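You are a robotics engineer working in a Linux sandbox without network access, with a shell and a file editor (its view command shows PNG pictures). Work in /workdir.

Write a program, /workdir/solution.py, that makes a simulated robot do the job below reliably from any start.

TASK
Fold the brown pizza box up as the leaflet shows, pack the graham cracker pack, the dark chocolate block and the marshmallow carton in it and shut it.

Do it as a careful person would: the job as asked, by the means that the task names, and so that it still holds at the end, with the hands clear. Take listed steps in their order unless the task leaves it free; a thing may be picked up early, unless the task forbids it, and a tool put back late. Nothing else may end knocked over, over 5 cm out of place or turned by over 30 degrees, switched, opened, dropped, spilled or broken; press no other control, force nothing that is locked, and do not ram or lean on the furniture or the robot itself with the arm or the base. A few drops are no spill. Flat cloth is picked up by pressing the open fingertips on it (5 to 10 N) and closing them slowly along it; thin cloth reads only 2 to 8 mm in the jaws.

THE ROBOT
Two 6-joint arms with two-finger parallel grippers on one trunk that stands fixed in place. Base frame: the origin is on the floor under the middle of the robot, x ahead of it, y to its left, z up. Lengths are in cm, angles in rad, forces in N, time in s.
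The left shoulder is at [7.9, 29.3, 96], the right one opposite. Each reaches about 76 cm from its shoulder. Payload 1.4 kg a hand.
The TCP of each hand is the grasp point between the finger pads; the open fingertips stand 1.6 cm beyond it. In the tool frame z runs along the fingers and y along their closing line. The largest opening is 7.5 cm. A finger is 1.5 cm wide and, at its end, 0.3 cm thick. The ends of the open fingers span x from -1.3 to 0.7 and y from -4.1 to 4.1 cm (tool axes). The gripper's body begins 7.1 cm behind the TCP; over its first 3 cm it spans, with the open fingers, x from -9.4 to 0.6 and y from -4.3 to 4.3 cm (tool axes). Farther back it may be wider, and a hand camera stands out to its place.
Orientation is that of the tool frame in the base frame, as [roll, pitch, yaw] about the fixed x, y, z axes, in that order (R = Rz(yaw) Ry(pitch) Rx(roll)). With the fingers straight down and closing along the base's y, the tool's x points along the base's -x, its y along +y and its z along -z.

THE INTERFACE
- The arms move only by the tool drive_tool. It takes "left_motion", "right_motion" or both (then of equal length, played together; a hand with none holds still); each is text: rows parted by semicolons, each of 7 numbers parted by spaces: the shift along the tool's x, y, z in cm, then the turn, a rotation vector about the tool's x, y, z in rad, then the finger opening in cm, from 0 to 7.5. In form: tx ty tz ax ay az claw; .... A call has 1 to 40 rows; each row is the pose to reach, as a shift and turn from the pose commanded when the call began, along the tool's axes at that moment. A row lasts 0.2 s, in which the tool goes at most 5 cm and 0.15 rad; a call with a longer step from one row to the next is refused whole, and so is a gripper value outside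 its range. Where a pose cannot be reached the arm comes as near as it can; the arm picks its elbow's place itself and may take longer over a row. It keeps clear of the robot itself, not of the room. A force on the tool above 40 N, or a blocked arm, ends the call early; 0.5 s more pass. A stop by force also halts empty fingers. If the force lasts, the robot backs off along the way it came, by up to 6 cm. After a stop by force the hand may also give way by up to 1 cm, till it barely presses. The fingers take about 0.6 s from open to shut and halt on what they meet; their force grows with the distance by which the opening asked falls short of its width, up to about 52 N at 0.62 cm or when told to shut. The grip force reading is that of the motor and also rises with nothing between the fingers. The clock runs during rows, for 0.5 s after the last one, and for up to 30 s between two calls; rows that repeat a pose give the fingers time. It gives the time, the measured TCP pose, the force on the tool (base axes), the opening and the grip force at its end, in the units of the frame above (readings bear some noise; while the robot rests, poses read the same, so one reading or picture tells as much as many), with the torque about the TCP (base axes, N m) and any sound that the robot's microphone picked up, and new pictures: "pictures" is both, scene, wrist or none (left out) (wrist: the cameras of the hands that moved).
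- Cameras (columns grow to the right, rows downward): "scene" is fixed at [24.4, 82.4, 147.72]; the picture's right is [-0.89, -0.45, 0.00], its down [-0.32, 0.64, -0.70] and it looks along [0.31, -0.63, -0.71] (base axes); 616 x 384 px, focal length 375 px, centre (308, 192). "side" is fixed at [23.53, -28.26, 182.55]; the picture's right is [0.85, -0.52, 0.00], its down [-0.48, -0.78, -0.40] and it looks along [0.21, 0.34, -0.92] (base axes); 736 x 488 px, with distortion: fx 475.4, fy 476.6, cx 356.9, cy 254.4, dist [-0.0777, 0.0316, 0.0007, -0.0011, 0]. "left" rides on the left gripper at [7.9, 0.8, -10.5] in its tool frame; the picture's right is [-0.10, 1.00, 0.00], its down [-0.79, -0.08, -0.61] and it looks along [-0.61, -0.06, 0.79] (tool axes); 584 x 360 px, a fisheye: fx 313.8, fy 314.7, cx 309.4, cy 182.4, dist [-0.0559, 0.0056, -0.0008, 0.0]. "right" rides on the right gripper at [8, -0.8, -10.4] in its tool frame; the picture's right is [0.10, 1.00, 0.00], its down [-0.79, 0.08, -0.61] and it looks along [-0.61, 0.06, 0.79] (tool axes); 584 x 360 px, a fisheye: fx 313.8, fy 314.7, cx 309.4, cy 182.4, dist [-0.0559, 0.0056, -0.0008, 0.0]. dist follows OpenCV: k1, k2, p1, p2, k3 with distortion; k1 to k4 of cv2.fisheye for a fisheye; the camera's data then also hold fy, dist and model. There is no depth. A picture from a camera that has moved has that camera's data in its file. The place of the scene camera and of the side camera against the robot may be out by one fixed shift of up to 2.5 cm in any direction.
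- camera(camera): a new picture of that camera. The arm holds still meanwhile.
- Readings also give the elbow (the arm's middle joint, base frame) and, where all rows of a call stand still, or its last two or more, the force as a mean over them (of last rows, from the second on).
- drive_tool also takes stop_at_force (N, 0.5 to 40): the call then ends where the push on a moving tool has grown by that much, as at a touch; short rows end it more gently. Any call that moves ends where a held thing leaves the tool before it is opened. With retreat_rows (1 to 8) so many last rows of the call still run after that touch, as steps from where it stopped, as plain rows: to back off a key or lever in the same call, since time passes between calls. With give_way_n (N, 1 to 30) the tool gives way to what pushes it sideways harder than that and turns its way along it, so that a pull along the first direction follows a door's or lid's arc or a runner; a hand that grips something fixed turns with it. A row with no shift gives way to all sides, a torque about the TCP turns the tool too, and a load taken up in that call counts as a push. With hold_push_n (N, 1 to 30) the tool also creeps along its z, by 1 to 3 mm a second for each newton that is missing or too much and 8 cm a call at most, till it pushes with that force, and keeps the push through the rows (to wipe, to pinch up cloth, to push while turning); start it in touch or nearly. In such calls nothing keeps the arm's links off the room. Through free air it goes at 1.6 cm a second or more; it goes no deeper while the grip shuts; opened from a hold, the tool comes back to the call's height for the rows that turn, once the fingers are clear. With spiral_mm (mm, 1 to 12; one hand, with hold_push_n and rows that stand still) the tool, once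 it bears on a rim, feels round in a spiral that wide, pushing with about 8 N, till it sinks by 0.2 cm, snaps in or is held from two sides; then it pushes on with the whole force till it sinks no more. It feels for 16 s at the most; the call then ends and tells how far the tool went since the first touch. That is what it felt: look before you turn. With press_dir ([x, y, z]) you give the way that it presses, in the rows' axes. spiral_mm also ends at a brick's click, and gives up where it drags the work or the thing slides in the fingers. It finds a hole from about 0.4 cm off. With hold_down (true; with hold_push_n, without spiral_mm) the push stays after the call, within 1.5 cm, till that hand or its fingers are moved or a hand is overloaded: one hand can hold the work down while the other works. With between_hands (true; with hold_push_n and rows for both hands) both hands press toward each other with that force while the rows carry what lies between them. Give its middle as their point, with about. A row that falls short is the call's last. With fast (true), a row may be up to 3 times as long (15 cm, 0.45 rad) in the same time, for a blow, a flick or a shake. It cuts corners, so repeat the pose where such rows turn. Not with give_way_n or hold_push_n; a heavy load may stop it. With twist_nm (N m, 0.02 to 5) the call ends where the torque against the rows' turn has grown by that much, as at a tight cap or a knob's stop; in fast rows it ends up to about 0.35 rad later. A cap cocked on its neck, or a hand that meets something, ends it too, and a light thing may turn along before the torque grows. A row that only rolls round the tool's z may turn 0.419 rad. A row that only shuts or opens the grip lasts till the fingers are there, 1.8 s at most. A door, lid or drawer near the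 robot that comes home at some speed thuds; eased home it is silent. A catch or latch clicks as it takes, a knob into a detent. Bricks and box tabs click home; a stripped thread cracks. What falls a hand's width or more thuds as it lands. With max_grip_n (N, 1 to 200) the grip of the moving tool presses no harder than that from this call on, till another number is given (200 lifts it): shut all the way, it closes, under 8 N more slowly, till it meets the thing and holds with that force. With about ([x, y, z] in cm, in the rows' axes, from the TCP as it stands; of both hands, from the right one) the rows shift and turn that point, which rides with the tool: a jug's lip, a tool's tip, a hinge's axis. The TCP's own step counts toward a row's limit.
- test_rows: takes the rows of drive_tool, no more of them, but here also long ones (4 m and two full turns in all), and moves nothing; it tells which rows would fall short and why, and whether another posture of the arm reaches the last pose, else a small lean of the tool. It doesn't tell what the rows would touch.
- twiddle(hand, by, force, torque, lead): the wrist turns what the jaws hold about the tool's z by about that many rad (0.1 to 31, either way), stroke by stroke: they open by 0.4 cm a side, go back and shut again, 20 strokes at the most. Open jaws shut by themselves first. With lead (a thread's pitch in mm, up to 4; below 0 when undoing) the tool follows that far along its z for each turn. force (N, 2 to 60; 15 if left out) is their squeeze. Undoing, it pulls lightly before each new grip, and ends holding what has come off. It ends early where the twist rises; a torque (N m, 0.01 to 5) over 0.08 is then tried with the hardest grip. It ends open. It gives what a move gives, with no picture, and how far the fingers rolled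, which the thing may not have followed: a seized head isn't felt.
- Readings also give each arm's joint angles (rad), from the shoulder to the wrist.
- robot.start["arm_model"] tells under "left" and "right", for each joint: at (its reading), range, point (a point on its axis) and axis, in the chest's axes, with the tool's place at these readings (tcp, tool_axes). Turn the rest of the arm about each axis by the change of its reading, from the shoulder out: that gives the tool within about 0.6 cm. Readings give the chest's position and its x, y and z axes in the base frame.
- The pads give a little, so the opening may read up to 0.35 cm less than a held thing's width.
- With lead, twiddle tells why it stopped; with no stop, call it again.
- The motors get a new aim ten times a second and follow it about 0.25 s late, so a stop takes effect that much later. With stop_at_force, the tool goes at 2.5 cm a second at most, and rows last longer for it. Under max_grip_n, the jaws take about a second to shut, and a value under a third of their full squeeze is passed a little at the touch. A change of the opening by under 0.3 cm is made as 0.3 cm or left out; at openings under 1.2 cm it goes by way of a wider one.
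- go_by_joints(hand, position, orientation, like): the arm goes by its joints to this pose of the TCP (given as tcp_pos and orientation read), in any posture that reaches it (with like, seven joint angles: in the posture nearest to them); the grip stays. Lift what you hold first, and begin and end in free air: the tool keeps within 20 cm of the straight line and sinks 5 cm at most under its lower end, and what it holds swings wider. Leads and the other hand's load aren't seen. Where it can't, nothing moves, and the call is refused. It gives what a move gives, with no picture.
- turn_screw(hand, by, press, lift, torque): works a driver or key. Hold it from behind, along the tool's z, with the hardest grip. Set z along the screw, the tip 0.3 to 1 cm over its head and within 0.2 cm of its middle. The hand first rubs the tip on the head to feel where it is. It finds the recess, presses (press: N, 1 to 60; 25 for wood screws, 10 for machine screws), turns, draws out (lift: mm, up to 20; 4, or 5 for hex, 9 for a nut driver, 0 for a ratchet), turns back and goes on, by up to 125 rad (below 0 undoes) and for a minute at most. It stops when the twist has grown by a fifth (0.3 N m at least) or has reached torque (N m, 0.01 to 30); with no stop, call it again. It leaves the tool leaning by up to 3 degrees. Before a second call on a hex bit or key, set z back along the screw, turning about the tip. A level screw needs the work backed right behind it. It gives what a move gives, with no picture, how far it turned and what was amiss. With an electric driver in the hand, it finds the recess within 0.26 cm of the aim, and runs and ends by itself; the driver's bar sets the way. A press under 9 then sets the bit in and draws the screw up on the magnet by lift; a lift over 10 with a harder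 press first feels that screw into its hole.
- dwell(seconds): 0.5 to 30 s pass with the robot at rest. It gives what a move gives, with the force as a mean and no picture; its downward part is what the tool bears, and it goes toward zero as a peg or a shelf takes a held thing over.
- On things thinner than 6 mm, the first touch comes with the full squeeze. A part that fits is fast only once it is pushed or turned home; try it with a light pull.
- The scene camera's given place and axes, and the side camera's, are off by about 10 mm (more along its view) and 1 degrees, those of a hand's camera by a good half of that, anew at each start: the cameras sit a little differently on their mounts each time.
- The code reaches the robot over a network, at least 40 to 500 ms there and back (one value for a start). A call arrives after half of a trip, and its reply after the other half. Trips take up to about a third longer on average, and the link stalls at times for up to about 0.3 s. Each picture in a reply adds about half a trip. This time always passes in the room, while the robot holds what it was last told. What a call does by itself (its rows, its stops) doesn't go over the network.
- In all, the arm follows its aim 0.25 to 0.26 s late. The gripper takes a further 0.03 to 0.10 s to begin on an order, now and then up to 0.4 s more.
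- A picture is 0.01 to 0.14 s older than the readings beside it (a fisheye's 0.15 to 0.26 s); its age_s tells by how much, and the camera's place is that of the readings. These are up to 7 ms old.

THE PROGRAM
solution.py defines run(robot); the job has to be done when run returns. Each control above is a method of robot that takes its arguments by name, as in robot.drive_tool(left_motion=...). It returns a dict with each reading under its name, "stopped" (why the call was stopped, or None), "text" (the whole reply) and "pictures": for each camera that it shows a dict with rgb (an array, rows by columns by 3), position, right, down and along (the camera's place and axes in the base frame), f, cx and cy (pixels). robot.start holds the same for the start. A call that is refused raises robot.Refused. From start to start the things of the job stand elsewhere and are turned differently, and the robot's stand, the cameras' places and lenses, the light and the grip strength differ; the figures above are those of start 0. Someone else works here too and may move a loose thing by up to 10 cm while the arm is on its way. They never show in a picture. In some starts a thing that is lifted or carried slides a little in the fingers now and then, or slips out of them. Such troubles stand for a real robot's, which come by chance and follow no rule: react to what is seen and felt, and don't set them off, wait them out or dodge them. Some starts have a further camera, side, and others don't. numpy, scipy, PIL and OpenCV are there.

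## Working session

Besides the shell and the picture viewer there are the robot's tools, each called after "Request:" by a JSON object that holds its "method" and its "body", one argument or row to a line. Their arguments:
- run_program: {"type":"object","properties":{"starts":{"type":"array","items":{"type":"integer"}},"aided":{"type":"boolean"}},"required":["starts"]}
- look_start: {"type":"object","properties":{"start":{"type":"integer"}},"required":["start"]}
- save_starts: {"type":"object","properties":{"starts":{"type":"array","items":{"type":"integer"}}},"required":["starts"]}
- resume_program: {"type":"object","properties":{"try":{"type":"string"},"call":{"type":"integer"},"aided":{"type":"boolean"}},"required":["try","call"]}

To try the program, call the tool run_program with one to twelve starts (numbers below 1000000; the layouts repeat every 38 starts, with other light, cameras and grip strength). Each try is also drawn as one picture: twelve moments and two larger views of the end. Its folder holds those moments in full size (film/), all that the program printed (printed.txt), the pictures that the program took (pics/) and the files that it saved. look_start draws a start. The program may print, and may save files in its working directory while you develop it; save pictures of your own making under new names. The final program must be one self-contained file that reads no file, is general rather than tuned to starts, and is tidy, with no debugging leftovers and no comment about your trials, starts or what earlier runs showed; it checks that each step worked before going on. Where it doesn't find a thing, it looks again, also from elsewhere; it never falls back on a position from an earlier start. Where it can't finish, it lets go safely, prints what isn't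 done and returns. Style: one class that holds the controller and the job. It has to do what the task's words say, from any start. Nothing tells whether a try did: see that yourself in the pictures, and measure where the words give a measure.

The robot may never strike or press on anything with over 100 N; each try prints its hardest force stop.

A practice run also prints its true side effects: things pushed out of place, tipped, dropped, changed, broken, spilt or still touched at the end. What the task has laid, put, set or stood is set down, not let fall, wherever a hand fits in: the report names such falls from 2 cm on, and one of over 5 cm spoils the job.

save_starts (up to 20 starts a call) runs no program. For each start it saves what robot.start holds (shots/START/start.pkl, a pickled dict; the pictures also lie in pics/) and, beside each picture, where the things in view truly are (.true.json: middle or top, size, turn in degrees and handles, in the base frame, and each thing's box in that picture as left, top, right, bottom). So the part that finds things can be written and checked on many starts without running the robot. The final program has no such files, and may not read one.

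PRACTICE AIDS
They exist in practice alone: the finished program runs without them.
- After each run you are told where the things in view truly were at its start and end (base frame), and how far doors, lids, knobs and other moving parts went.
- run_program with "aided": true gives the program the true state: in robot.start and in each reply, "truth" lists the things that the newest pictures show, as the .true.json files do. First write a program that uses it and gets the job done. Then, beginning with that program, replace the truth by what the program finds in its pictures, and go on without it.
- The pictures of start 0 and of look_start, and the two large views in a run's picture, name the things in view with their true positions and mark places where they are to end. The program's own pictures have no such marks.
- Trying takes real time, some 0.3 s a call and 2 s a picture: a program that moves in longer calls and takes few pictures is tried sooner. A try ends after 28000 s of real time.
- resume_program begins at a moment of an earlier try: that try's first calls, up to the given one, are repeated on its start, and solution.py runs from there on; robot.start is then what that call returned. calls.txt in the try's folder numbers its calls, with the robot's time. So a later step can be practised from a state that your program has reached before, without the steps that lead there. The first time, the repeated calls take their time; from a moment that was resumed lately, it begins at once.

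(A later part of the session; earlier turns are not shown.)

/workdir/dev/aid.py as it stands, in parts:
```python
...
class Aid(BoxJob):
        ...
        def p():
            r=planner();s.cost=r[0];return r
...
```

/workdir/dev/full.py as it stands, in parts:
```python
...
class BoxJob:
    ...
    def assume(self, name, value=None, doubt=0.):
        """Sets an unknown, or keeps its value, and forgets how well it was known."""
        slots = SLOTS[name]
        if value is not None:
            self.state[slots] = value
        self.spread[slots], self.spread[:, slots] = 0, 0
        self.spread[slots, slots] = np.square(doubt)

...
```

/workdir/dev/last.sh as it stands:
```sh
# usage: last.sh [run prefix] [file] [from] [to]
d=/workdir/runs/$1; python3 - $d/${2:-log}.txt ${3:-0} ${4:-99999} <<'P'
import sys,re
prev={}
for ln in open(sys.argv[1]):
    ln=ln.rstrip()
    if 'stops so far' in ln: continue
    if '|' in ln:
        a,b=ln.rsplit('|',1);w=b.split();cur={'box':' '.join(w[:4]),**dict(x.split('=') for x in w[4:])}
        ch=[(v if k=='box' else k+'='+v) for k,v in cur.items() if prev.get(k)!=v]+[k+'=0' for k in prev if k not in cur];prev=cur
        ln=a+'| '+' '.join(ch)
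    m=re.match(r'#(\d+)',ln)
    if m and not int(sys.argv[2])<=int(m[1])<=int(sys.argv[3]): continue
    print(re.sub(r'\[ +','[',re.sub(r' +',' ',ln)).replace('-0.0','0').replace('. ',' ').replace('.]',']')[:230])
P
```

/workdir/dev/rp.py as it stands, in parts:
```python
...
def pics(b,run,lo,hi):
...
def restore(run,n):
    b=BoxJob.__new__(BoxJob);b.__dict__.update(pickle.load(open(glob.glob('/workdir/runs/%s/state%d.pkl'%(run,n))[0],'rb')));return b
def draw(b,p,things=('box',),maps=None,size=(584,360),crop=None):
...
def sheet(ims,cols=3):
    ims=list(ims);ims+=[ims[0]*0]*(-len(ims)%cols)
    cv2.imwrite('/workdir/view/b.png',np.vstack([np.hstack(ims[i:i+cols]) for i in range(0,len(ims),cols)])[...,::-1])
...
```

Request:
{"method": "run_program", "body": {
  "starts": [81,85,86,87,88,89,90,91,92,94,95,96],
  "aided": true
}}

```text
start 81: the program ran to its end; ended at 1104 s after 414 calls; force stops 0; side effects: none; picture: runs/083_start81/film.png
truly, at the start (base frame, cm): brown pizza box middle [47.6, 19.4, 74.1], turned -14.0 degrees; graham cracker pack middle [41.2, -7.1, 75.1], turned -100.0 degrees; brown pizza box inside top [47.6, 19.6, 74.3], turned -14.0 degrees; dark chocolate block middle [66.2, -16.3, 74.8], turned 9.0 degrees; marshmallow carton middle [50.5, -20.2, 75.3], turned -70.0 degrees; brown pizza box left front ear middle [33.7, 10.8, 74.1], turned to -0.0 degrees (shut 90.0, open 0.0); brown pizza box left side middle [36.5, 22.2, 74.1], turned to -0.0 degrees (shut 90.0, open 0.0); brown pizza box front wall middle [44.7, 7.9, 74.1], turned to -0.0 degrees (shut 90.0, open 0.0); brown pizza box wall top middle [44.0, 4.9, 74.1], turned to -0.0 degrees (shut 90.0, open 0.0); brown pizza box inner wall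 middle [43.3, 1.9, 74.1], turned to -0.0 degrees (shut 90.0, open 0.0); brown pizza box left back ear middle [39.4, 33.6, 74.1], turned to 0.0 degrees (shut 90.0, open 0.0); brown pizza box right front ear middle [55.8, 5.3, 74.1], turned to -0.0 degrees (shut 90.0, open 0.0); brown pizza box back wall middle [50.5, 31.0, 74.1], turned to -0.0 degrees (shut 90.0, open 0.0); brown pizza box right side middle [58.7, 16.7, 74.1], turned to -0.0 degrees (shut 90.0, open 0.0); brown pizza box left lid wing middle [43.2, 44.9, 74.1], turned to 0.0 degrees (shut 90.0, open 0.0); brown pizza box right back ear middle [61.5, 28.1, 74.1], turned to 0.0 degrees (shut 90.0, open 0.0)
truly, at the end (base frame, cm): brown pizza box middle [42.2, 7.9, 74.2], turned -1.0 degrees; graham cracker pack middle [56.1, -30.8, 75.1], turned -100.0 degrees; brown pizza box inside top [42.2, 8.0, 74.3], turned -1.0 degrees; dark chocolate block middle [47.8, -18.9, 74.8], turned 8.0 degrees; marshmallow carton middle [44.0, -27.8, 75.3], turned 180.0 degrees; brown pizza box left lid wing middle [32.1, 31.7, 74.2], turned to 0.0 degrees (shut 90.0, open 0.0); brown pizza box lid flap middle [42.6, 42.1, 74.2], turned to 0.0 degrees (shut 90.0, open 0.0); brown pizza box lid middle [42.5, 31.2, 74.1], turned to 0.1 degrees (shut 90.0, open 0.0); brown pizza box left back ear middle [32.9, 19.7, 76.9], turned to -13.5 degrees (shut 90.0, open 0.0); brown pizza box back wall middle [42.3, 19.8, 74.2], turned to -0.1 degrees (shut 90.0, open 0.0); brown pizza box right lid wing middle [52.8, 31.4, 74.2], turned to 0.4 degrees (shut 90.0, open 0.0); brown pizza box right back ear middle [51.7, 19.5, 76.9], turned to -10.3 degrees (shut 90.0, open 0.0); brown pizza box left side middle [33.4, 8.0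, 76.9], turned to 87.4 degrees (shut 90.0, open 0.0)
truly, parts that move: brown pizza box left front ear turns from 90 (shut) to 0 (open) degrees: -0 at the start, -28.5 to -0 on the way, -13.3 at the end; brown pizza box left side turns from 90 (shut) to 0 (open) degrees: -0 at the start, -0 to 148.5 on the way, 87.4 at the end; brown pizza box front wall turns from 90 (shut) to 0 (open) degrees: -0 at the start, -0.1 to 1 on the way, 0 at the end; brown pizza box wall top turns from 90 (shut) to 0 (open) degrees: -0 at the start, -0.2 to 7.3 on the way, 0.4 at the end; brown pizza box inner wall turns from 90 (shut) to 0 (open) degrees: -0 at the start, -0 to 28.3 on the way, 10.2 at the end; brown pizza box left back ear turns from 90 (shut) to 0 (open) degrees: 0 at the start, -29 to 0 on the way, -13.5 at the end; brown pizza box right front ear turns from 90 (shut) to 0 (open) degrees: -0 at the start, -22.8 to 0.2 on the way, -10.1 at the end; brown pizza box back wall turns from 90 (shut) to 0 (open) degrees: -0 at the start, -1.5 to 0.2 on the way, -0.1 at the end
Starting this step afresh, as the box is not where it was.
Giving up, as the box does not look as it should. Not done: folding the near front ear, folding the far front ear, locking the front wall, folding the near back ear, folding the far back ear, raising the back wall, folding the near wing, folding the far wing, folding the lid flap, setting the box to be packed, packing the dark chocolate block, packing the marshmallow carton, packing the graham cracker pack, checking what is packed, shutting the lid.

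start 85: the program ran to its end; ended at 2243 s after 755 calls; force stops 0; side effects: none; picture: runs/083_start85/film.png
truly, at the start (base frame, cm): brown pizza box middle [48.0, 15.6, 74.1], turned 26.0 degrees; graham cracker pack middle [39.3, -14.0, 75.1], turned -52.0 degrees; brown pizza box inside top [48.0, 15.7, 74.3], turned 26.0 degrees; dark chocolate block middle [55.7, -15.3, 74.8], turned -68.0 degrees; marshmallow carton middle [67.5, -16.5, 75.3], turned 46.0 degrees; brown pizza box left side middle [37.8, 10.5, 74.1], turned to 0.0 degrees (shut 90.0, open 0.0); brown pizza box left back ear middle [32.6, 21.1, 74.1], turned to 0.0 degrees (shut 90.0, open 0.0); brown pizza box left front ear middle [43.0, 0.0, 74.1], turned to -0.0 degrees (shut 90.0, open 0.0); brown pizza box back wall middle [42.7, 26.3, 74.1], turned to -0.0 degrees (shut 90.0, open 0.0); brown pizza box front wall middle [53.3, 4.9, 74.1], turned to -0.0 degrees (shut 90.0, open 0.0); brown pizza box left lid wing middle [28.2, 32.2, 74.1], turned to 0.0 degrees (shut 90.0, open 0.0); brown pizza box wall top middle [54.7, 2.1, 74.1], turned to -0.0 degrees (shut 90.0, open 0.0); brown pizza box inner wall middle [56.1, -0.6, 74.1], turned to -0.0 degrees (shut 90.0, open 0.0); brown pizza box lid middle [37.7, 36.5, 74.1], turned to -0.0 degrees (shut 90.0, open 0.0); brown pizza box right side middle [58.3, 20.7, 74.1], turned to -0.0 degrees (shut 90.0, open 0.0); brown pizza box right back ear middle [53.0, 31.2, 74.1], turned to 0.0 degrees (shut 90.0, open 0.0)
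truly, at the end (base frame, cm): brown pizza box inside top [44.6, -2.2, 74.3], turned 19.0 degrees
truly, parts that move: brown pizza box left side turns from 90 (shut) to 0 (open) degrees: 0 at the start, 0 to 147.6 on the way, 89.5 at the end; brown pizza box left back ear turns from 90 (shut) to 0 (open) degrees: 0 at the start, -27.4 to 166 on the way, 89.6 at the end; brown pizza box left front ear turns from 90 (shut) to 0 (open) degrees: -0 at the start, -27.1 to 166.1 on the way, 89.6 at the end; brown pizza box back wall turns from 90 (shut) to 0 (open) degrees: -0 at the start, -0.9 to 90.5 on the way, 89.9 at the end; brown pizza box front wall turns from 90 (shut) to 0 (open) degrees: -0 at the start, -0.1 to 90.5 on the way, 89.6 at the end; brown pizza box left lid wing turns from 90 (shut) to 0 (open) degrees: 0 at the start, 0 to 153.8 on the way, 92 at the end; brown pizza box wall top turns from 90 (shut) to 0 (open) degrees: -0 at the start, -0.2 to 98.1 on the way, 80.7 at the end; brown pizza box inner wall turns from 90 (shut) to 0 (open) degrees: -0 at the start, -0 to 113.8 on the way, 98.5 at the end
Starting this step afresh, as the right arm stopped: stopped in row 6 (right hand): the arm was blocked (hand on something outside); the commanded pose is now the measured one.

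start 86: the program ran to its end; ended at 1910 s after 700 calls; force stops 0; side effects: none; picture: runs/083_start86/film.png
truly, at the start (base frame, cm): brown pizza box middle [45.4, 19.4, 74.1], turned 31.0 degrees; graham cracker pack middle [42.6, -26.1, 75.1], turned 112.0 degrees; brown pizza box inside top [45.3, 19.6, 74.3], turned 31.0 degrees; dark chocolate block middle [33.6, -3.9, 74.8], turned -98.0 degrees; marshmallow carton middle [56.2, -7.2, 75.3], turned 16.0 degrees; brown pizza box left front ear middle [41.7, 3.5, 74.1], turned to -0.0 degrees (shut 90.0, open 0.0); brown pizza box left side middle [35.6, 13.5, 74.1], turned to 0.0 degrees (shut 90.0, open 0.0); brown pizza box left back ear middle [29.5, 23.6, 74.1], turned to 0.0 degrees (shut 90.0, open 0.0); brown pizza box back wall middle [39.2, 29.6, 74.1], turned to -0.0 degrees (shut 90.0, open 0.0); brown pizza box left lid wing middle [24.3, 34.4, 74.1], turned to 0.0 degrees (shut 90.0, open 0.0); brown pizza box wall top middle [53.1, 6.5, 74.1], turned to -0.0 degrees (shut 90.0, open 0.0); brown pizza box inner wall middle [54.7, 3.9, 74.1], turned to -0.0 degrees (shut 90.0, open 0.0); brown pizza box front wall middle [51.5, 9.2, 74.1], turned to -0.0 degrees (shut 90.0, open 0.0); brown pizza box lid middle [33.4, 39.4, 74.1], turned to -0.0 degrees (shut 90.0, open 0.0); brown pizza box right side middle [55.2, 25.3, 74.1], turned to -0.0 degrees (shut 90.0, open 0.0); brown pizza box right back ear middle [49.1, 35.4, 74.1], turned to 0.0 degrees (shut 90.0, open 0.0)
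truly, at the end (base frame, cm): brown pizza box back wall middle [41.3, 15.6, 76.9], turned to 89.8 degrees (shut 90.0, open 0.0)
truly, parts that move: brown pizza box left front ear turns from 90 (shut) to 0 (open) degrees: -0 at the start, -30.3 to 166.2 on the way, 89.6 at the end; brown pizza box left side turns from 90 (shut) to 0 (open) degrees: 0 at the start, 0 to 148.9 on the way, 89.5 at the end; brown pizza box left back ear turns from 90 (shut) to 0 (open) degrees: 0 at the start, -30.7 to 166.3 on the way, 89.6 at the end; brown pizza box back wall turns from 90 (shut) to 0 (open) degrees: -0 at the start, -0.7 to 90.5 on the way, 89.8 at the end; brown pizza box left lid wing turns from 90 (shut) to 0 (open) degrees: 0 at the start, 0 to 142.8 on the way, 88.1 at the end; brown pizza box wall top turns from 90 (shut) to 0 (open) degrees: -0 at the start, -0.2 to 97.1 on the way, 81.4 at the end; brown pizza box inner wall turns from 90 (shut) to 0 (open) degrees: -0 at the start, -0 to 112.8 on the way, 97.8 at the end; brown pizza box front wall turns from 90 (shut) to 0 (open) degrees: -0 at the start, -0.2 to 90.5 on the way, 89.6 at the end

start 87: the program ran to its end; ended at 2602 s after 966 calls; force stops 0; side effects: none; picture: runs/083_start87/film.png
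truly, at the start (base frame, cm): brown pizza box middle [31.2, 13.9, 74.1], turned 6.0 degrees; graham cracker pack middle [31.5, -18.7, 75.1], turned -74.0 degrees; brown pizza box inside top [31.2, 14.0, 74.3], turned 6.0 degrees; dark chocolate block middle [40.2, -18.8, 74.8], turned -89.0 degrees; marshmallow carton middle [50.0, -17.0, 75.3], turned -40.0 degrees; brown pizza box front wall middle [32.4, 2.0, 74.1], turned to -0.0 degrees (shut 90.0, open 0.0); brown pizza box wall top middle [32.7, -1.1, 74.1], turned to -0.0 degrees (shut 90.0, open 0.0); brown pizza box right side middle [42.5, 15.0, 74.1], turned to -0.0 degrees (shut 90.0, open 0.0); brown pizza box left side middle [19.8, 12.7, 74.1], turned to -0.0 degrees (shut 90.0, open 0.0); brown pizza box right front ear middle [43.7, 3.3, 74.1], turned to -0.0 degrees (shut 90.0, open 0.0); brown pizza box inner wall middle [33.0, -4.1, 74.1], turned to -0.0 degrees (shut 90.0, open 0.0); brown pizza box left front ear middle [21.0, 1.0, 74.1], turned to -0.0 degrees (shut 90.0, open 0.0); brown pizza box back wall middle [30.0, 25.7, 74.1], turned to -0.0 degrees (shut 90.0, open 0.0); brown pizza box right back ear middle [41.4, 26.7, 74.1], turned to 0.0 degrees (shut 90.0, open 0.0); brown pizza box left back ear middle [18.7, 24.4, 74.1], turned to 0.0 degrees (shut 90.0, open 0.0); brown pizza box lid middle [28.9, 37.1, 74.1], turned to 0.0 degrees (shut 90.0, open 0.0)
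truly, at the end (base frame, cm): 
truly, parts that move: brown pizza box front wall turns from 90 (shut) to 0 (open) degrees: -0 at the start, -0.1 to 90.6 on the way, 89.6 at the end; brown pizza box wall top turns from 90 (shut) to 0 (open) degrees: -0 at the start, -0.2 to 97.1 on the way, 80.8 at the end; brown pizza box right side turns from 90 (shut) to 0 (open) degrees: -0 at the start, -0 to 144.1 on the way, 89.7 at the end; brown pizza box left side turns from 90 (shut) to 0 (open) degrees: -0 at the start, -0 to 148.3 on the way, 89.7 at the end; brown pizza box right front ear turns from 90 (shut) to 0 (open) degrees: -0 at the start, -17.5 to 166.2 on the way, 89.6 at the end; brown pizza box inner wall turns from 90 (shut) to 0 (open) degrees: -0 at the start, -0 to 112.4 on the way, 98.4 at the end; brown pizza box left front ear turns from 90 (shut) to 0 (open) degrees: -0 at the start, -27.8 to 165.3 on the way, 89.6 at the end; brown pizza box back wall turns from 90 (shut) to 0 (open) degrees: -0 at the start, -0.9 to 90.5 on the way, 87.8 at the end
Starting this step afresh, as the right fingers have missed the card.
Starting this step afresh, as the right fingers have missed the card.
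Starting this step afresh, as the right fingers have missed the card.

start 88: the program ran to its end; ended at 1788 s after 739 calls; force stops 0; side effects: none; picture: runs/083_start88/film.png
truly, at the start (base frame, cm): brown pizza box middle [51.1, 20.5, 74.1], turned 26.0 degrees; graham cracker pack middle [32.0, -17.0, 75.1], turned 109.0 degrees; brown pizza box inside top [51.0, 20.7, 74.3], turned 26.0 degrees; dark chocolate block middle [46.5, -12.3, 74.8], turned 77.0 degrees; marshmallow carton middle [66.6, -12.9, 75.3], turned -132.0 degrees; brown pizza box left back ear middle [35.7, 26.0, 74.1], turned to 0.0 degrees (shut 90.0, open 0.0); brown pizza box left side middle [40.9, 15.4, 74.1], turned to -0.0 degrees (shut 90.0, open 0.0); brown pizza box back wall middle [45.8, 31.2, 74.1], turned to -0.0 degrees (shut 90.0, open 0.0); brown pizza box left lid wing middle [31.3, 37.1, 74.1], turned to 0.0 degrees (shut 90.0, open 0.0); brown pizza box lid middle [40.8, 41.4, 74.1], turned to 0.0 degrees (shut 90.0, open 0.0); brown pizza box left front ear middle [46.1, 4.9, 74.1], turned to -0.0 degrees (shut 90.0, open 0.0); brown pizza box right back ear middle [56.1, 36.1, 74.1], turned to 0.0 degrees (shut 90.0, open 0.0); brown pizza box front wall middle [56.4, 9.8, 74.1], turned to -0.0 degrees (shut 90.0, open 0.0); brown pizza box right side middle [61.3, 25.6, 74.1], turned to -0.0 degrees (shut 90.0, open 0.0); brown pizza box wall top middle [57.7, 7.0, 74.1], turned to -0.0 degrees (shut 90.0, open 0.0); brown pizza box right lid wing middle [49.9, 46.3, 74.1], turned to 0.0 degrees (shut 90.0, open 0.0)
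truly, at the end (base frame, cm): brown pizza box inside top [44.1, 3.9, 74.3], turned 34.0 degrees; brown pizza box back wall middle [39.0, 11.5, 76.9], turned to 87.8 degrees (shut 90.0, open 0.0)
truly, parts that move: brown pizza box left back ear turns from 90 (shut) to 0 (open) degrees: 0 at the start, -34.5 to 166.2 on the way, 89.5 at the end; brown pizza box left side turns from 90 (shut) to 0 (open) degrees: -0 at the start, -0 to 149.8 on the way, 89.7 at the end; brown pizza box back wall turns from 90 (shut) to 0 (open) degrees: -0 at the start, -0.6 to 90.4 on the way, 87.8 at the end; brown pizza box left lid wing turns from 90 (shut) to 0 (open) degrees: 0 at the start, 0 to 153.7 on the way, 91.5 at the end; brown pizza box lid turns from 90 (shut) to 0 (open) degrees: 0 at the start, 0 to 94.4 on the way, 94.4 at the end; brown pizza box left front ear turns from 90 (shut) to 0 (open) degrees: -0 at the start, -34.1 to 164.9 on the way, 89.6 at the end; brown pizza box right back ear turns from 90 (shut) to 0 (open) degrees: 0 at the start, -25.5 to 166.5 on the way, 89.5 at the end; brown pizza box front wall turns from 90 (shut) to 0 (open) degrees: -0 at the start, -0.1 to 90.5 on the way, 89.6 at the end
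Starting this step afresh, as the left arm stopped: stopped in row 8 (left hand): the arm was blocked (hand on something outside); the commanded pose is now the measured one.

start 89: the program ran to its end; ended at 4033 s after 1537 calls; force stops 1, the hardest at 40 N; side effects: none; picture: runs/083_start89/film.png
truly, at the start (base frame, cm): brown pizza box middle [41.4, 13.8, 74.1], turned -13.0 degrees; graham cracker pack middle [33.8, -40.0, 75.1], turned 64.0 degrees; brown pizza box inside top [41.5, 14.0, 74.3], turned -13.0 degrees; dark chocolate block middle [33.9, -22.8, 74.8], turned -170.0 degrees; marshmallow carton middle [51.7, -24.3, 75.3], turned -173.0 degrees; brown pizza box left front ear middle [27.6, 5.0, 74.1], turned to -0.0 degrees (shut 90.0, open 0.0); brown pizza box left side middle [30.3, 16.5, 74.1], turned to -0.0 degrees (shut 90.0, open 0.0); brown pizza box front wall middle [38.6, 2.2, 74.1], turned to -0.0 degrees (shut 90.0, open 0.0); brown pizza box wall top middle [37.9, -0.8, 74.1], turned to -0.0 degrees (shut 90.0, open 0.0); brown pizza box inner wall middle [37.2, -3.7, 74.1], turned to -0.0 degrees (shut 90.0, open 0.0); brown pizza box left back ear middle [33.1, 27.9, 74.1], turned to 0.0 degrees (shut 90.0, open 0.0); brown pizza box back wall middle [44.2, 25.4, 74.1], turned to -0.0 degrees (shut 90.0, open 0.0); brown pizza box right front ear middle [49.8, -0.3, 74.1], turned to -0.0 degrees (shut 90.0, open 0.0); brown pizza box right side middle [52.5, 11.2, 74.1], turned to -0.0 degrees (shut 90.0, open 0.0); brown pizza box right back ear middle [55.3, 22.6, 74.1], turned to 0.0 degrees (shut 90.0, open 0.0); brown pizza box left lid wing middle [36.9, 39.3, 74.1], turned to 0.0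 degrees (shut 90.0, open 0.0)
truly, at the end (base frame, cm): brown pizza box middle [43.0, 11.3, 74.1], turned 18.0 degrees; graham cracker pack middle [40.9, 16.4, 75.4], turned -163.0 degrees; brown pizza box inside top [42.9, 11.5, 74.3], turned 18.0 degrees; dark chocolate block middle [44.5, 7.7, 75.1], turned -155.0 degrees; marshmallow carton middle [42.9, 11.5, 75.6], turned -156.0 degrees; brown pizza box left back ear middle [34.7, 17.9, 77.0], turned to 89.0 degrees (shut 90.0, open 0.0)
truly, parts that move: brown pizza box left front ear turns from 90 (shut) to 0 (open) degrees: -0 at the start, -27.7 to 167.2 on the way, 93.8 at the end; brown pizza box left side turns from 90 (shut) to 0 (open) degrees: -0 at the start, -0 to 147.8 on the way, 88.7 at the end; brown pizza box front wall turns from 90 (shut) to 0 (open) degrees: -0 at the start, -0.2 to 90.5 on the way, 42.3 at the end; brown pizza box wall top turns from 90 (shut) to 0 (open) degrees: -0 at the start, -0.2 to 97.1 on the way, 40.5 at the end; brown pizza box inner wall turns from 90 (shut) to 0 (open) degrees: -0 at the start, -0 to 112.2 on the way, 61.9 at the end; brown pizza box left back ear turns from 90 (shut) to 0 (open) degrees: 0 at the start, -27.8 to 167.4 on the way, 89 at the end; brown pizza box back wall turns from 90 (shut) to 0 (open) degrees: -0 at the start, -0.5 to 90.5 on the way, 82.6 at the end; brown pizza box right front ear turns from 90 (shut) to 0 (open) degrees: -0 at the start, -18.9 to 168.6 on the way, 99.2 at the end
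Starting this step afresh, as the right arm stopped: stopped in row 2 (left hand): the force on the tool passed its limit at 40 N (the readings are from after the stop); the commanded pose is now the measured one.
Starting this step afresh, as the right arm stopped: stopped in row 12 (right hand): the held thing left the tool; the commanded pose is now the measured one.
Starting this step afresh, as the right arm stopped: stopped in row 15 (right hand): the held thing left the tool; the commanded pose is now the measured one.
The tabs of the inner wall were not heard to click.
Starting this step afresh, as the marshmallow carton is not in the fingers as it should be.
Starting this step afresh, as no free way for the right arm.
Starting this step afresh, as no free way for the right arm.
Giving up, as the hands cannot get at the box. Not done: shutting the lid.

start 90: the program ran to its end; ended at 1804 s after 691 calls; force stops 0; side effects: none; picture: runs/083_start90/film.png
truly, at the start (base frame, cm): brown pizza box middle [52.0, 26.2, 74.1], turned 34.0 degrees; graham cracker pack middle [31.0, 1.3, 75.1], turned -96.0 degrees; brown pizza box inside top [51.9, 26.3, 74.3], turned 34.0 degrees; dark chocolate block middle [54.2, -6.5, 74.8], turned 25.0 degrees; marshmallow carton middle [40.9, -15.6, 75.3], turned -163.0 degrees; brown pizza box left side middle [42.6, 19.7, 74.1], turned to -0.0 degrees (shut 90.0, open 0.0); brown pizza box left back ear middle [36.0, 29.5, 74.1], turned to 0.0 degrees (shut 90.0, open 0.0); brown pizza box left front ear middle [49.2, 10.0, 74.1], turned to -0.0 degrees (shut 90.0, open 0.0); brown pizza box left lid wing middle [30.1, 39.9, 74.1], turned to 0.0 degrees (shut 90.0, open 0.0); brown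 pizza box back wall middle [45.3, 36.0, 74.1], turned to -0.0 degrees (shut 90.0, open 0.0); brown pizza box front wall middle [58.7, 16.3, 74.1], turned to -0.0 degrees (shut 90.0, open 0.0); brown pizza box lid middle [38.8, 45.4, 74.1], turned to 0.0 degrees (shut 90.0, open 0.0); brown pizza box wall top middle [60.5, 13.8, 74.1], turned to -0.0 degrees (shut 90.0, open 0.0); brown pizza box inner wall middle [62.2, 11.3, 74.1], turned to -0.0 degrees (shut 90.0, open 0.0)
truly, at the end (base frame, cm): brown pizza box middle [44.8, 7.7, 74.1], turned 35.0 degrees; brown pizza box inside top [44.7, 7.8, 74.3], turned 35.0 degrees
truly, parts that move: brown pizza box left side turns from 90 (shut) to 0 (open) degrees: -0 at the start, -0 to 148.5 on the way, 89.5 at the end; brown pizza box left back ear turns from 90 (shut) to 0 (open) degrees: 0 at the start, -29 to 165.8 on the way, 89.6 at the end; brown pizza box left front ear turns from 90 (shut) to 0 (open) degrees: -0 at the start, -28.6 to 166.6 on the way, 89.6 at the end; brown pizza box left lid wing turns from 90 (shut) to 0 (open) degrees: 0 at the start, 0 to 144.2 on the way, 88.1 at the end; brown pizza box back wall turns from 90 (shut) to 0 (open) degrees: -0 at the start, -1.4 to 90.5 on the way, 89.7 at the end; brown pizza box front wall turns from 90 (shut) to 0 (open) degrees: -0 at the start, -0.4 to 90.5 on the way, 89.6 at the end; brown pizza box lid turns from 90 (shut) to 0 (open) degrees: 0 at the start, 0 to 92.5 on the way, 92.5 at the end; brown pizza box wall top turns from 90 (shut) to 0 (open) degrees: -0 at the start, -0.2 to 97.4 on the way, 80.1 at the end

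start 91: the program ran to its end; ended at 1861 s after 711 calls; force stops 0; side effects: none; picture: runs/083_start91/film.png
truly, at the start (base frame, cm): brown pizza box middle [53.4, 18.1, 74.1], turned 16.0 degrees; graham cracker pack middle [38.4, -9.0, 75.1], turned 148.0 degrees; brown pizza box inside top [53.3, 18.2, 74.3], turned 16.0 degrees; dark chocolate block middle [70.0, -15.4, 74.8], turned -95.0 degrees; marshmallow carton middle [54.5, -11.9, 75.3], turned -136.0 degrees; brown pizza box left side middle [42.4, 15.0, 74.1], turned to -0.0 degrees (shut 90.0, open 0.0); brown pizza box left back ear middle [39.2, 26.3, 74.1], turned to 0.0 degrees (shut 90.0, open 0.0); brown pizza box left front ear middle [45.6, 3.7, 74.1], turned to -0.0 degrees (shut 90.0, open 0.0); brown pizza box back wall middle [50.1, 29.5, 74.1], turned to -0.0 degrees (shut 90.0, open 0.0); brown pizza box left lid wing middle [37.0, 38.0, 74.1], turned to 0.0 degrees (shut 90.0, open 0.0); brown pizza box front wall middle [56.6, 6.6, 74.1], turned to -0.0 degrees (shut 90.0, open 0.0); brown pizza box wall top middle [57.4, 3.6, 74.1], turned to -0.0 degrees (shut 90.0, open 0.0); brown pizza box inner wall middle [58.3, 0.7, 74.1], turned to -0.0 degrees (shut 90.0, open 0.0); brown pizza box lid middle [47.1, 40.5, 74.1], turned to 0.0 degrees (shut 90.0, open 0.0); brown pizza box right side middle [64.4, 21.1, 74.1], turned to -0.0 degrees (shut 90.0, open 0.0); brown pizza box right back ear middle [61.2, 32.5, 74.1], turned to 0.0 degrees (shut 90.0, open 0.0)
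truly, at the end (base frame, cm): brown pizza box middle [44.8, 4.6, 74.1], turned 24.0 degrees
truly, parts that move: brown pizza box left side turns from 90 (shut) to 0 (open) degrees: -0 at the start, -0 to 149.5 on the way, 89.5 at the end; brown pizza box left back ear turns from 90 (shut) to 0 (open) degrees: 0 at the start, -33 to 164.7 on the way, 89.6 at the end; brown pizza box left front ear turns from 90 (shut) to 0 (open) degrees: -0 at the start, -32.6 to 165.7 on the way, 89.6 at the end; brown pizza box back wall turns from 90 (shut) to 0 (open) degrees: -0 at the start, -0.5 to 90.5 on the way, 89.9 at the end; brown pizza box left lid wing turns from 90 (shut) to 0 (open) degrees: 0 at the start, 0 to 146.4 on the way, 88.1 at the end; brown pizza box front wall turns from 90 (shut) to 0 (open) degrees: -0 at the start, -0.1 to 90.5 on the way, 89.6 at the end; brown pizza box wall top turns from 90 (shut) to 0 (open) degrees: -0 at the start, -0.2 to 97.2 on the way, 80.9 at the end; brown pizza box inner wall turns from 90 (shut) to 0 (open) degrees: -0 at the start, -0 to 113.4 on the way, 98.2 at the end

start 92: the program ran to its end; ended at 1856 s after 696 calls; force stops 0; side effects: none; picture: runs/083_start92/film.png
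truly, at the start (base frame, cm): brown pizza box middle [45.3, 21.1, 74.1], turned -3.0 degrees; graham cracker pack middle [37.3, -27.6, 75.1], turned 131.0 degrees; brown pizza box inside top [45.3, 21.2, 74.3], turned -3.0 degrees; dark chocolate block middle [42.7, -13.0, 74.8], turned 150.0 degrees; marshmallow carton middle [54.1, -14.0, 75.3], turned -93.0 degrees; brown pizza box left front ear middle [33.3, 9.9, 74.1], turned to -0.0 degrees (shut 90.0, open 0.0); brown pizza box left side middle [33.8, 21.6, 74.1], turned to -0.0 degrees (shut 90.0, open 0.0); brown pizza box front wall middle [44.7, 9.2, 74.1], turned to -0.0 degrees (shut 90.0, open 0.0); brown pizza box wall top middle [44.5, 6.1, 74.1], turned to -0.0 degrees (shut 90.0, open 0.0); brown pizza box inner wall middle [44.3, 3.0, 74.1], turned to -0.0 degrees (shut 90.0, open 0.0); brown pizza box left back ear middle [34.5, 33.4, 74.1], turned to 0.0 degrees (shut 90.0, open 0.0); brown pizza box back wall middle [45.9, 33.0, 74.1], turned to -0.0 degrees (shut 90.0, open 0.0); brown pizza box right front ear middle [56.0, 8.7, 74.1], turned to -0.0 degrees (shut 90.0, open 0.0); brown pizza box right side middle [56.7, 20.5, 74.1], turned to -0.0 degrees (shut 90.0, open 0.0); brown pizza box left lid wing middle [36.1, 45.2, 74.1], turned to 0.0 degrees (shut 90.0, open 0.0); brown pizza box right back ear middle [57.2, 32.2, 74.1], turned to 0.0 degrees (shut 90.0, open 0.0)
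truly, at the end (base frame, cm): brown pizza box middle [43.3, -1.5, 74.1], turned 19.0 degrees; brown pizza box wall top middle [46.2, -9.9, 79.7], turned to 81.4 degrees (shut 90.0, open 0.0)
truly, parts that move: brown pizza box left front ear turns from 90 (shut) to 0 (open) degrees: -0 at the start, -30 to 166.1 on the way, 89.6 at the end; brown pizza box left side turns from 90 (shut) to 0 (open) degrees: -0 at the start, -0 to 148.8 on the way, 89.5 at the end; brown pizza box front wall turns from 90 (shut) to 0 (open) degrees: -0 at the start, -0.1 to 90.5 on the way, 89.6 at the end; brown pizza box wall top turns from 90 (shut) to 0 (open) degrees: -0 at the start, -0.2 to 97.2 on the way, 81.4 at the end; brown pizza box inner wall turns from 90 (shut) to 0 (open) degrees: -0 at the start, -0 to 113 on the way, 97.8 at the end; brown pizza box left back ear turns from 90 (shut) to 0 (open) degrees: 0 at the start, -30.5 to 166 on the way, 89.6 at the end; brown pizza box back wall turns from 90 (shut) to 0 (open) degrees: -0 at the start, -0.4 to 90.5 on the way, 90 at the end; brown pizza box right front ear turns from 90 (shut) to 0 (open) degrees: -0 at the start, -25.4 to 167.3 on the way, 89.6 at the end

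start 94: the program ran to its end; ended at 1824 s after 698 calls; force stops 0; side effects: none; picture: runs/083_start94/film.png
truly, at the start (base frame, cm): brown pizza box middle [50.2, 12.5, 74.1], turned -29.0 degrees; graham cracker pack middle [33.7, -27.1, 75.1], turned -74.0 degrees; brown pizza box inside top [50.2, 12.7, 74.3], turned -29.0 degrees; dark chocolate block middle [46.1, -25.3, 74.8], turned 84.0 degrees; marshmallow carton middle [63.9, -14.5, 75.3], turned 106.0 degrees; brown pizza box left front ear middle [34.5, 7.8, 74.1], turned to -0.0 degrees (shut 90.0, open 0.0); brown pizza box left side middle [40.2, 18.1, 74.1], turned to -0.0 degrees (shut 90.0, open 0.0); brown pizza box wall top middle [42.9, -0.6, 74.1], turned to -0.0 degrees (shut 90.0, open 0.0); brown pizza box inner wall middle [41.4, -3.3, 74.1], turned to -0.0 degrees (shut 90.0, open 0.0); brown pizza box front wall middle [44.4, 2.1, 74.1], turned to -0.0 degrees (shut 90.0, open 0.0); brown pizza box left back ear middle [45.9, 28.3, 74.1], turned to 0.0 degrees (shut 90.0, open 0.0); brown pizza box right front ear middle [54.4, -3.3, 74.1], turned to -0.0 degrees (shut 90.0, open 0.0); brown pizza box back wall middle [55.9, 23.0, 74.1], turned to -0.0 degrees (shut 90.0, open 0.0); brown pizza box right side middle [60.1, 7.0, 74.1], turned to -0.0 degrees (shut 90.0, open 0.0)
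truly, at the end (base frame, cm): 
truly, parts that move: brown pizza box left front ear turns from 90 (shut) to 0 (open) degrees: -0 at the start, -30.2 to 165.6 on the way, 89.6 at the end; brown pizza box left side turns from 90 (shut) to 0 (open) degrees: -0 at the start, -0 to 148.9 on the way, 89.7 at the end; brown pizza box wall top turns from 90 (shut) to 0 (open) degrees: -0 at the start, -0.2 to 97.2 on the way, 80 at the end; brown pizza box inner wall turns from 90 (shut) to 0 (open) degrees: -0 at the start, -0 to 112.3 on the way, 99.1 at the end; brown pizza box front wall turns from 90 (shut) to 0 (open) degrees: -0 at the start, -0.1 to 90.5 on the way, 89.6 at the end; brown pizza box left back ear turns from 90 (shut) to 0 (open) degrees: 0 at the start, -30.7 to 165.8 on the way, 89.5 at the end; brown pizza box right front ear turns from 90 (shut) to 0 (open) degrees: -0 at the start, -19.4 to 167 on the way, 89.6 at the end; brown pizza box back wall turns from 90 (shut) to 0 (open) degrees: -0 at the start, -1 to 90.5 on the way, 87.8 at the end

start 95: the program ran to its end; ended at 2904 s after 1048 calls; force stops 3, the hardest at 93 N; side effects: none; picture: runs/083_start95/film.png
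truly, at the start (base frame, cm): brown pizza box middle [47.8, 17.1, 74.1], turned 24.0 degrees; graham cracker pack middle [32.7, -24.9, 75.1], turned 113.0 degrees; brown pizza box inside top [47.7, 17.3, 74.3], turned 24.0 degrees; dark chocolate block middle [42.9, -18.2, 74.8], turned -101.0 degrees; marshmallow carton middle [54.6, -18.0, 75.3], turned 49.0 degrees; brown pizza box left side middle [37.3, 12.5, 74.1], turned to -0.0 degrees (shut 90.0, open 0.0); brown pizza box left back ear middle [32.6, 23.2, 74.1], turned to 0.0 degrees (shut 90.0, open 0.0); brown pizza box left front ear middle [42.1, 1.7, 74.1], turned to -0.0 degrees (shut 90.0, open 0.0); brown pizza box back wall middle [42.9, 28.0, 74.1], turned to -0.0 degrees (shut 90.0, open 0.0); brown pizza box front wall middle [52.6, 6.2, 74.1], turned to -0.0 degrees (shut 90.0, open 0.0); brown pizza box left lid wing middle [28.6, 34.5, 74.1], turned to 0.0 degrees (shut 90.0, open 0.0); brown pizza box wall top middle [53.9, 3.4, 74.1], turned to -0.0 degrees (shut 90.0, open 0.0); brown pizza box inner wall middle [55.1, 0.6, 74.1], turned to -0.0 degrees (shut 90.0, open 0.0); brown pizza box lid middle [38.2, 38.4, 74.1], turned to 0.0 degrees (shut 90.0, open 0.0); brown pizza box right side middle [58.2, 21.8, 74.1], turned to -0.0 degrees (shut 90.0, open 0.0); brown pizza box right back ear middle [53.4, 32.5, 74.1], turned to 0.0 degrees (shut 90.0, open 0.0)
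truly, at the end (base frame, cm): brown pizza box back wall middle [40.7, 15.4, 76.9], turned to 89.9 degrees (shut 90.0, open 0.0); brown pizza box left back ear middle [35.8, 12.4, 76.9], turned to 89.6 degrees (shut 90.0, open 0.0); brown pizza box lid middle [44.8, 7.8, 79.3], turned to 92.3 degrees (shut 90.0, open 0.0)
truly, parts that move: brown pizza box left side turns from 90 (shut) to 0 (open) degrees: -0 at the start, -0 to 147.6 on the way, 89.5 at the end; brown pizza box left back ear turns from 90 (shut) to 0 (open) degrees: 0 at the start, -27.4 to 154.9 on the way, 89.6 at the end; brown pizza box left front ear turns from 90 (shut) to 0 (open) degrees: -0 at the start, -27.1 to 165.8 on the way, 89.6 at the end; brown pizza box back wall turns from 90 (shut) to 0 (open) degrees: -0 at the start, -1 to 90.5 on the way, 89.9 at the end; brown pizza box front wall turns from 90 (shut) to 0 (open) degrees: -0 at the start, -0.5 to 90.6 on the way, 89.6 at the end; brown pizza box left lid wing turns from 90 (shut) to 0 (open) degrees: 0 at the start, 0 to 144.2 on the way, 88.1 at the end; brown pizza box wall top turns from 90 (shut) to 0 (open) degrees: -0 at the start, -1.6 to 98.3 on the way, 81.4 at the end; brown pizza box inner wall turns from 90 (shut) to 0 (open) degrees: -0 at the start, -0 to 113.2 on the way, 97.7 at the end
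Starting this step afresh, as the dark chocolate block is not in the fingers as it should be.
Starting this step afresh, as the right fingers have missed the card.
Starting this step afresh, as the right fingers have missed the card.
Starting this step afresh, as the right arm stopped: stopped in row 3 (right hand): the force on the tool passed its limit at 40 N (the readings are from after the stop); the commanded pose is now the measured one.
Starting this step afresh, as the right arm stopped: stopped in row 3 (right hand): the force on the tool passed its limit at 93 N (the readings are from after the stop); the commanded pose is now the measured one.
Starting this step afresh, as the right fingers have missed the card.
Starting this step afresh, as the right arm stopped: stopped in row 6 (right hand): the arm was blocked (hand on something outside); the commanded pose is now the measured one.
Starting this step afresh, as the right arm stopped: stopped in row 29 (right hand): the force on the tool passed its limit at 45 N (the readings are from after the stop); the commanded pose is now the measured one.

start 96: the program ran to its end; ended at 1704 s after 658 calls; force stops 0; side effects: none; picture: runs/083_start96/film.png
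truly, at the start (base frame, cm): brown pizza box middle [44.6, 21.5, 74.1], turned -8.0 degrees; graham cracker pack middle [38.2, -22.8, 75.1], turned 115.0 degrees; brown pizza box inside top [44.6, 21.7, 74.3], turned -8.0 degrees; dark chocolate block middle [45.3, -8.6, 74.8], turned 124.0 degrees; marshmallow carton middle [62.4, -17.4, 75.3], turned 24.0 degrees; brown pizza box left front ear middle [31.6, 11.6, 74.1], turned to -0.0 degrees (shut 90.0, open 0.0); brown pizza box left side middle [33.3, 23.2, 74.1], turned to -0.0 degrees (shut 90.0, open 0.0); brown pizza box front wall middle [42.9, 9.7, 74.1], turned to -0.0 degrees (shut 90.0, open 0.0); brown pizza box wall top middle [42.4, 6.7, 74.1], turned to -0.0 degrees (shut 90.0, open 0.0); brown pizza box inner wall middle [42.0, 3.7, 74.1], turned to -0.0 degrees (shut 90.0, open 0.0); brown pizza box left back ear middle [35.1, 34.8, 74.1], turned to 0.0 degrees (shut 90.0, open 0.0); brown pizza box right front ear middle [54.2, 8.2, 74.1], turned to -0.0 degrees (shut 90.0, open 0.0); brown pizza box back wall middle [46.4, 33.3, 74.1], turned to -0.0 degrees (shut 90.0, open 0.0); brown pizza box right side middle [55.9, 19.9, 74.1], turned to -0.0 degrees (shut 90.0, open 0.0); brown pizza box right back ear middle [57.6, 31.5, 74.1], turned to 0.0 degrees (shut 90.0, open 0.0); brown pizza box left lid wing middle [37.8, 46.5, 74.1], turned to 0.0 degrees (shut 90.0, open 0.0)
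truly, at the end (base frame, cm): brown pizza box middle [45.7, 7.2, 74.1], turned 34.0 degrees
truly, parts that move: brown pizza box left front ear turns from 90 (shut) to 0 (open) degrees: -0 at the start, -32.9 to 165.3 on the way, 89.6 at the end; brown pizza box left side turns from 90 (shut) to 0 (open) degrees: -0 at the start, -0 to 149.6 on the way, 89.5 at the end; brown pizza box front wall turns from 90 (shut) to 0 (open) degrees: -0 at the start, -0.1 to 90.5 on the way, 89.6 at the end; brown pizza box wall top turns from 90 (shut) to 0 (open) degrees: -0 at the start, -0.1 to 97.2 on the way, 81.1 at the end; brown pizza box inner wall turns from 90 (shut) to 0 (open) degrees: -0 at the start, -0 to 113.9 on the way, 98.1 at the end; brown pizza box left back ear turns from 90 (shut) to 0 (open) degrees: 0 at the start, -33.4 to 166.2 on the way, 89.6 at the end; brown pizza box right front ear turns from 90 (shut) to 0 (open) degrees: -0 at the start, -23.3 to 167.6 on the way, 89.6 at the end; brown pizza box back wall turns from 90 (shut) to 0 (open) degrees: -0 at the start, -0.4 to 90.5 on the way, 89.9 at the end
```

```bash
cd /workdir; for s in 81 85 86 87 88 89 90 91 92 94 95 96; do echo "$s $(tail -1 runs/083_start$s/log.txt | cut -c1-200)"; done; bash dev/last.sh 083_start81 log 340 500
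```

```text
81 #414 END t=1104/1927 7 | 42.2 7.9 y-1 t0 ns=87 fs=87 nfe=-13 ffe=-10 nbe=-14 fbe=-10 iw=10
85 #755 END t=2243/4135 22 | 44.6 -2.4 y19 t0 ns=90 fs=90 nfe=90 ffe=90 nbe=90 fbe=90 fw=90 wt=81 iw=98 bw=90 l=92 nW=92 fW=90 lf=88
86 #700 END t=1909/3798 22 | 42.7 6.6 y9 t0 ns=90 fs=90 nfe=90 ffe=90 nbe=90 fbe=90 fw=90 wt=81 iw=98 bw=90 l=92 nW=88 fW=90 lf=88
87 #966 END t=2602/4727 22 | 46.6 7.5 y33 t0 ns=90 fs=90 nfe=90 ffe=90 nbe=90 fbe=90 fw=90 wt=81 iw=98 bw=88 l=94 nW=88 fW=90 lf=86
88 #739 END t=1788/3611 22 | 44.2 3.8 y34 t0 ns=90 fs=90 nfe=90 ffe=90 nbe=90 fbe=90 fw=90 wt=80 iw=99 bw=88 l=94 nW=92 fW=90 lf=86
89 #1537 END t=4033/7489 21 | 43.0 11.3 y18 t0 ns=89 fs=88 nfe=94 ffe=99 nbe=89 fbe=89 fw=42 wt=40 iw=62 bw=83 l=59 nW=91 fW=90 lf=38
90 #691 END t=1804/3651 22 | 44.8 7.7 y35 t0 ns=90 fs=90 nfe=90 ffe=90 nbe=90 fbe=90 fw=90 wt=80 iw=99 bw=90 l=92 nW=88 fW=90 lf=88
91 #711 END t=1861/3776 22 | 44.8 4.6 y24 t0 ns=90 fs=90 nfe=90 ffe=90 nbe=90 fbe=90 fw=90 wt=81 iw=98 bw=90 l=92 nW=88 fW=91 lf=88
92 #696 END t=1856/3731 22 | 43.3 -1.5 y19 t0 ns=90 fs=90 nfe=90 ffe=90 nbe=90 fbe=90 fw=90 wt=81 iw=98 bw=90 l=92 nW=92 fW=89 lf=88
94 #698 END t=1824/3643 22 | 43.4 4.5 y9 t0 ns=90 fs=90 nfe=90 ffe=90 nbe=90 fbe=90 fw=90 wt=80 iw=99 bw=88 l=94 nW=88 fW=90 lf=86
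95 #1048 END t=2904/5158 22 | 45.1 7.4 y28 t0 ns=90 fs=90 nfe=90 ffe=90 nbe=90 fbe=90 fw=90 wt=81 iw=98 bw=90 l=92 nW=88 fW=90 lf=88
96 #658 END t=1704/3507 22 | 45.7 7.2 y34 t0 ns=90 fs=90 nfe=90 ffe=90 nbe=90 fbe=90 fw=90 wt=81 iw=98 bw=90 l=92 nW=88 fW=91 lf=88
#352 seen e[-0.3 0 -0.1] [125, 139, 129, 141, -18, 149, 26, 48, 32, 44, 23, 39] | 38.8 10.8 y-2 t0 fs=87 ffe=-10 fbe=-10
#352 start_flap iw c1 r t=944/1682
#370 seen e[-0.1 0.0 0.1] | 38.8 10.6 y-2 t0 iw=10
#370 slide b [42 8 0] left t=994/1769
#393 sought b [42.1 8.2 -0 ] None None None
#404 sought b [42.6 7.9 -0 ] None None None
#413 seen e[0.0 -0.3 0.5] ns-3 [-58, -94, -62, -135, 68, -68, -60, -92, -58, -91, -58, -92, 94, -67, -135, -136, 149, -62, -138, -62, -138, -63, -138, 28, -62, -92, -50, 155] | 42.2 7.9 y-1 t0 ns=87
#414 END t=1104/1927 7 | 
```

```bash
cd /workdir; bash dev/last.sh 083_start81 moves 368 414; cat > dev/t71.py <<'E'
from rp import *
run='083_start81';b=restore(run,370);P=pics(b,run,371,414)
print([(p['nc'],p['name']) for p in P])
b.assume('box',[42.2,7.8,-.015])
sheet([draw(b,p) for p in P[1:7]])
E
cd dev; python t71.py
```

```text
#370 seen e[-0.1 0.0 0.1] | 
#370 slide b [42 8 0] left t=994/1769
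#373 l glance 58 [-0 0.1 0.1] e[-0.2 0.1 0.1]
#374 l take_wall [-9.2 0 3 ] at [-9.1 -0.2 3.1] F -1 0 2 g4.51 | 
#375 l take_wall [-8.8 0 3 ] at [-8.7 -0.1 3 ] F -1 0 1 g0.22 | 39.0 10.6 y-2 t0
#376 l take_wall [-8.7 -0.1 3 ] at [-8.8 -0.1 2.9] F -2 1 0 g0.22 | 
#377 l slide [-5.3 -2.8 3.1] at [-5.5 -2.8 3.1] F -4 4 1 g0.22 | 42.1 7.9 y-1 t1 ns=87
#378 l leave_wall [-8.8 0 3 ] at [-8.9 0 3 ] F -2 1 0 g0.22 | 42.1 7.9 y-1 t0 ns=88
#379 l leave_wall [-8.8 0 3 ] at [-8.8 -0 3.1] F 0 1 0 g4.54 | 42.2 7.9 y-1 t0 ns=87
#380 l leave_wall [-8.8 0 10 ] at [-8.9 0.1 9.8] F -5 4 0 g4.54 | 
#393 sought b [42.1 8.2 -0 ] None None None
#404 sought b [42.6 7.9 -0 ] None None None
#413 seen e[0.0 -0.3 0.5] ns-3 [-58, -94, -62, -135, 68, -68, -60, -92, -58, -91, -58, -92, 94, -67, -135, -136, 149, -62, -138, -62, -138, -63, -138, 28, -62, -92, -50, 155] | 
#414 END t=1104/1927 7 | 
[(373, 'left'), (382, 'scene'), (383, 'side'), (385, 'left'), (388, 'right'), (390, 'scene'), (391, 'side'), (393, 'right'), (396, 'left'), (399, 'right'), (401, 'scene'), (402, 'side'), (404, 'right'), (407, 'left'), (410, 'right'), (412, 'scene'), (413, 'side')]
```

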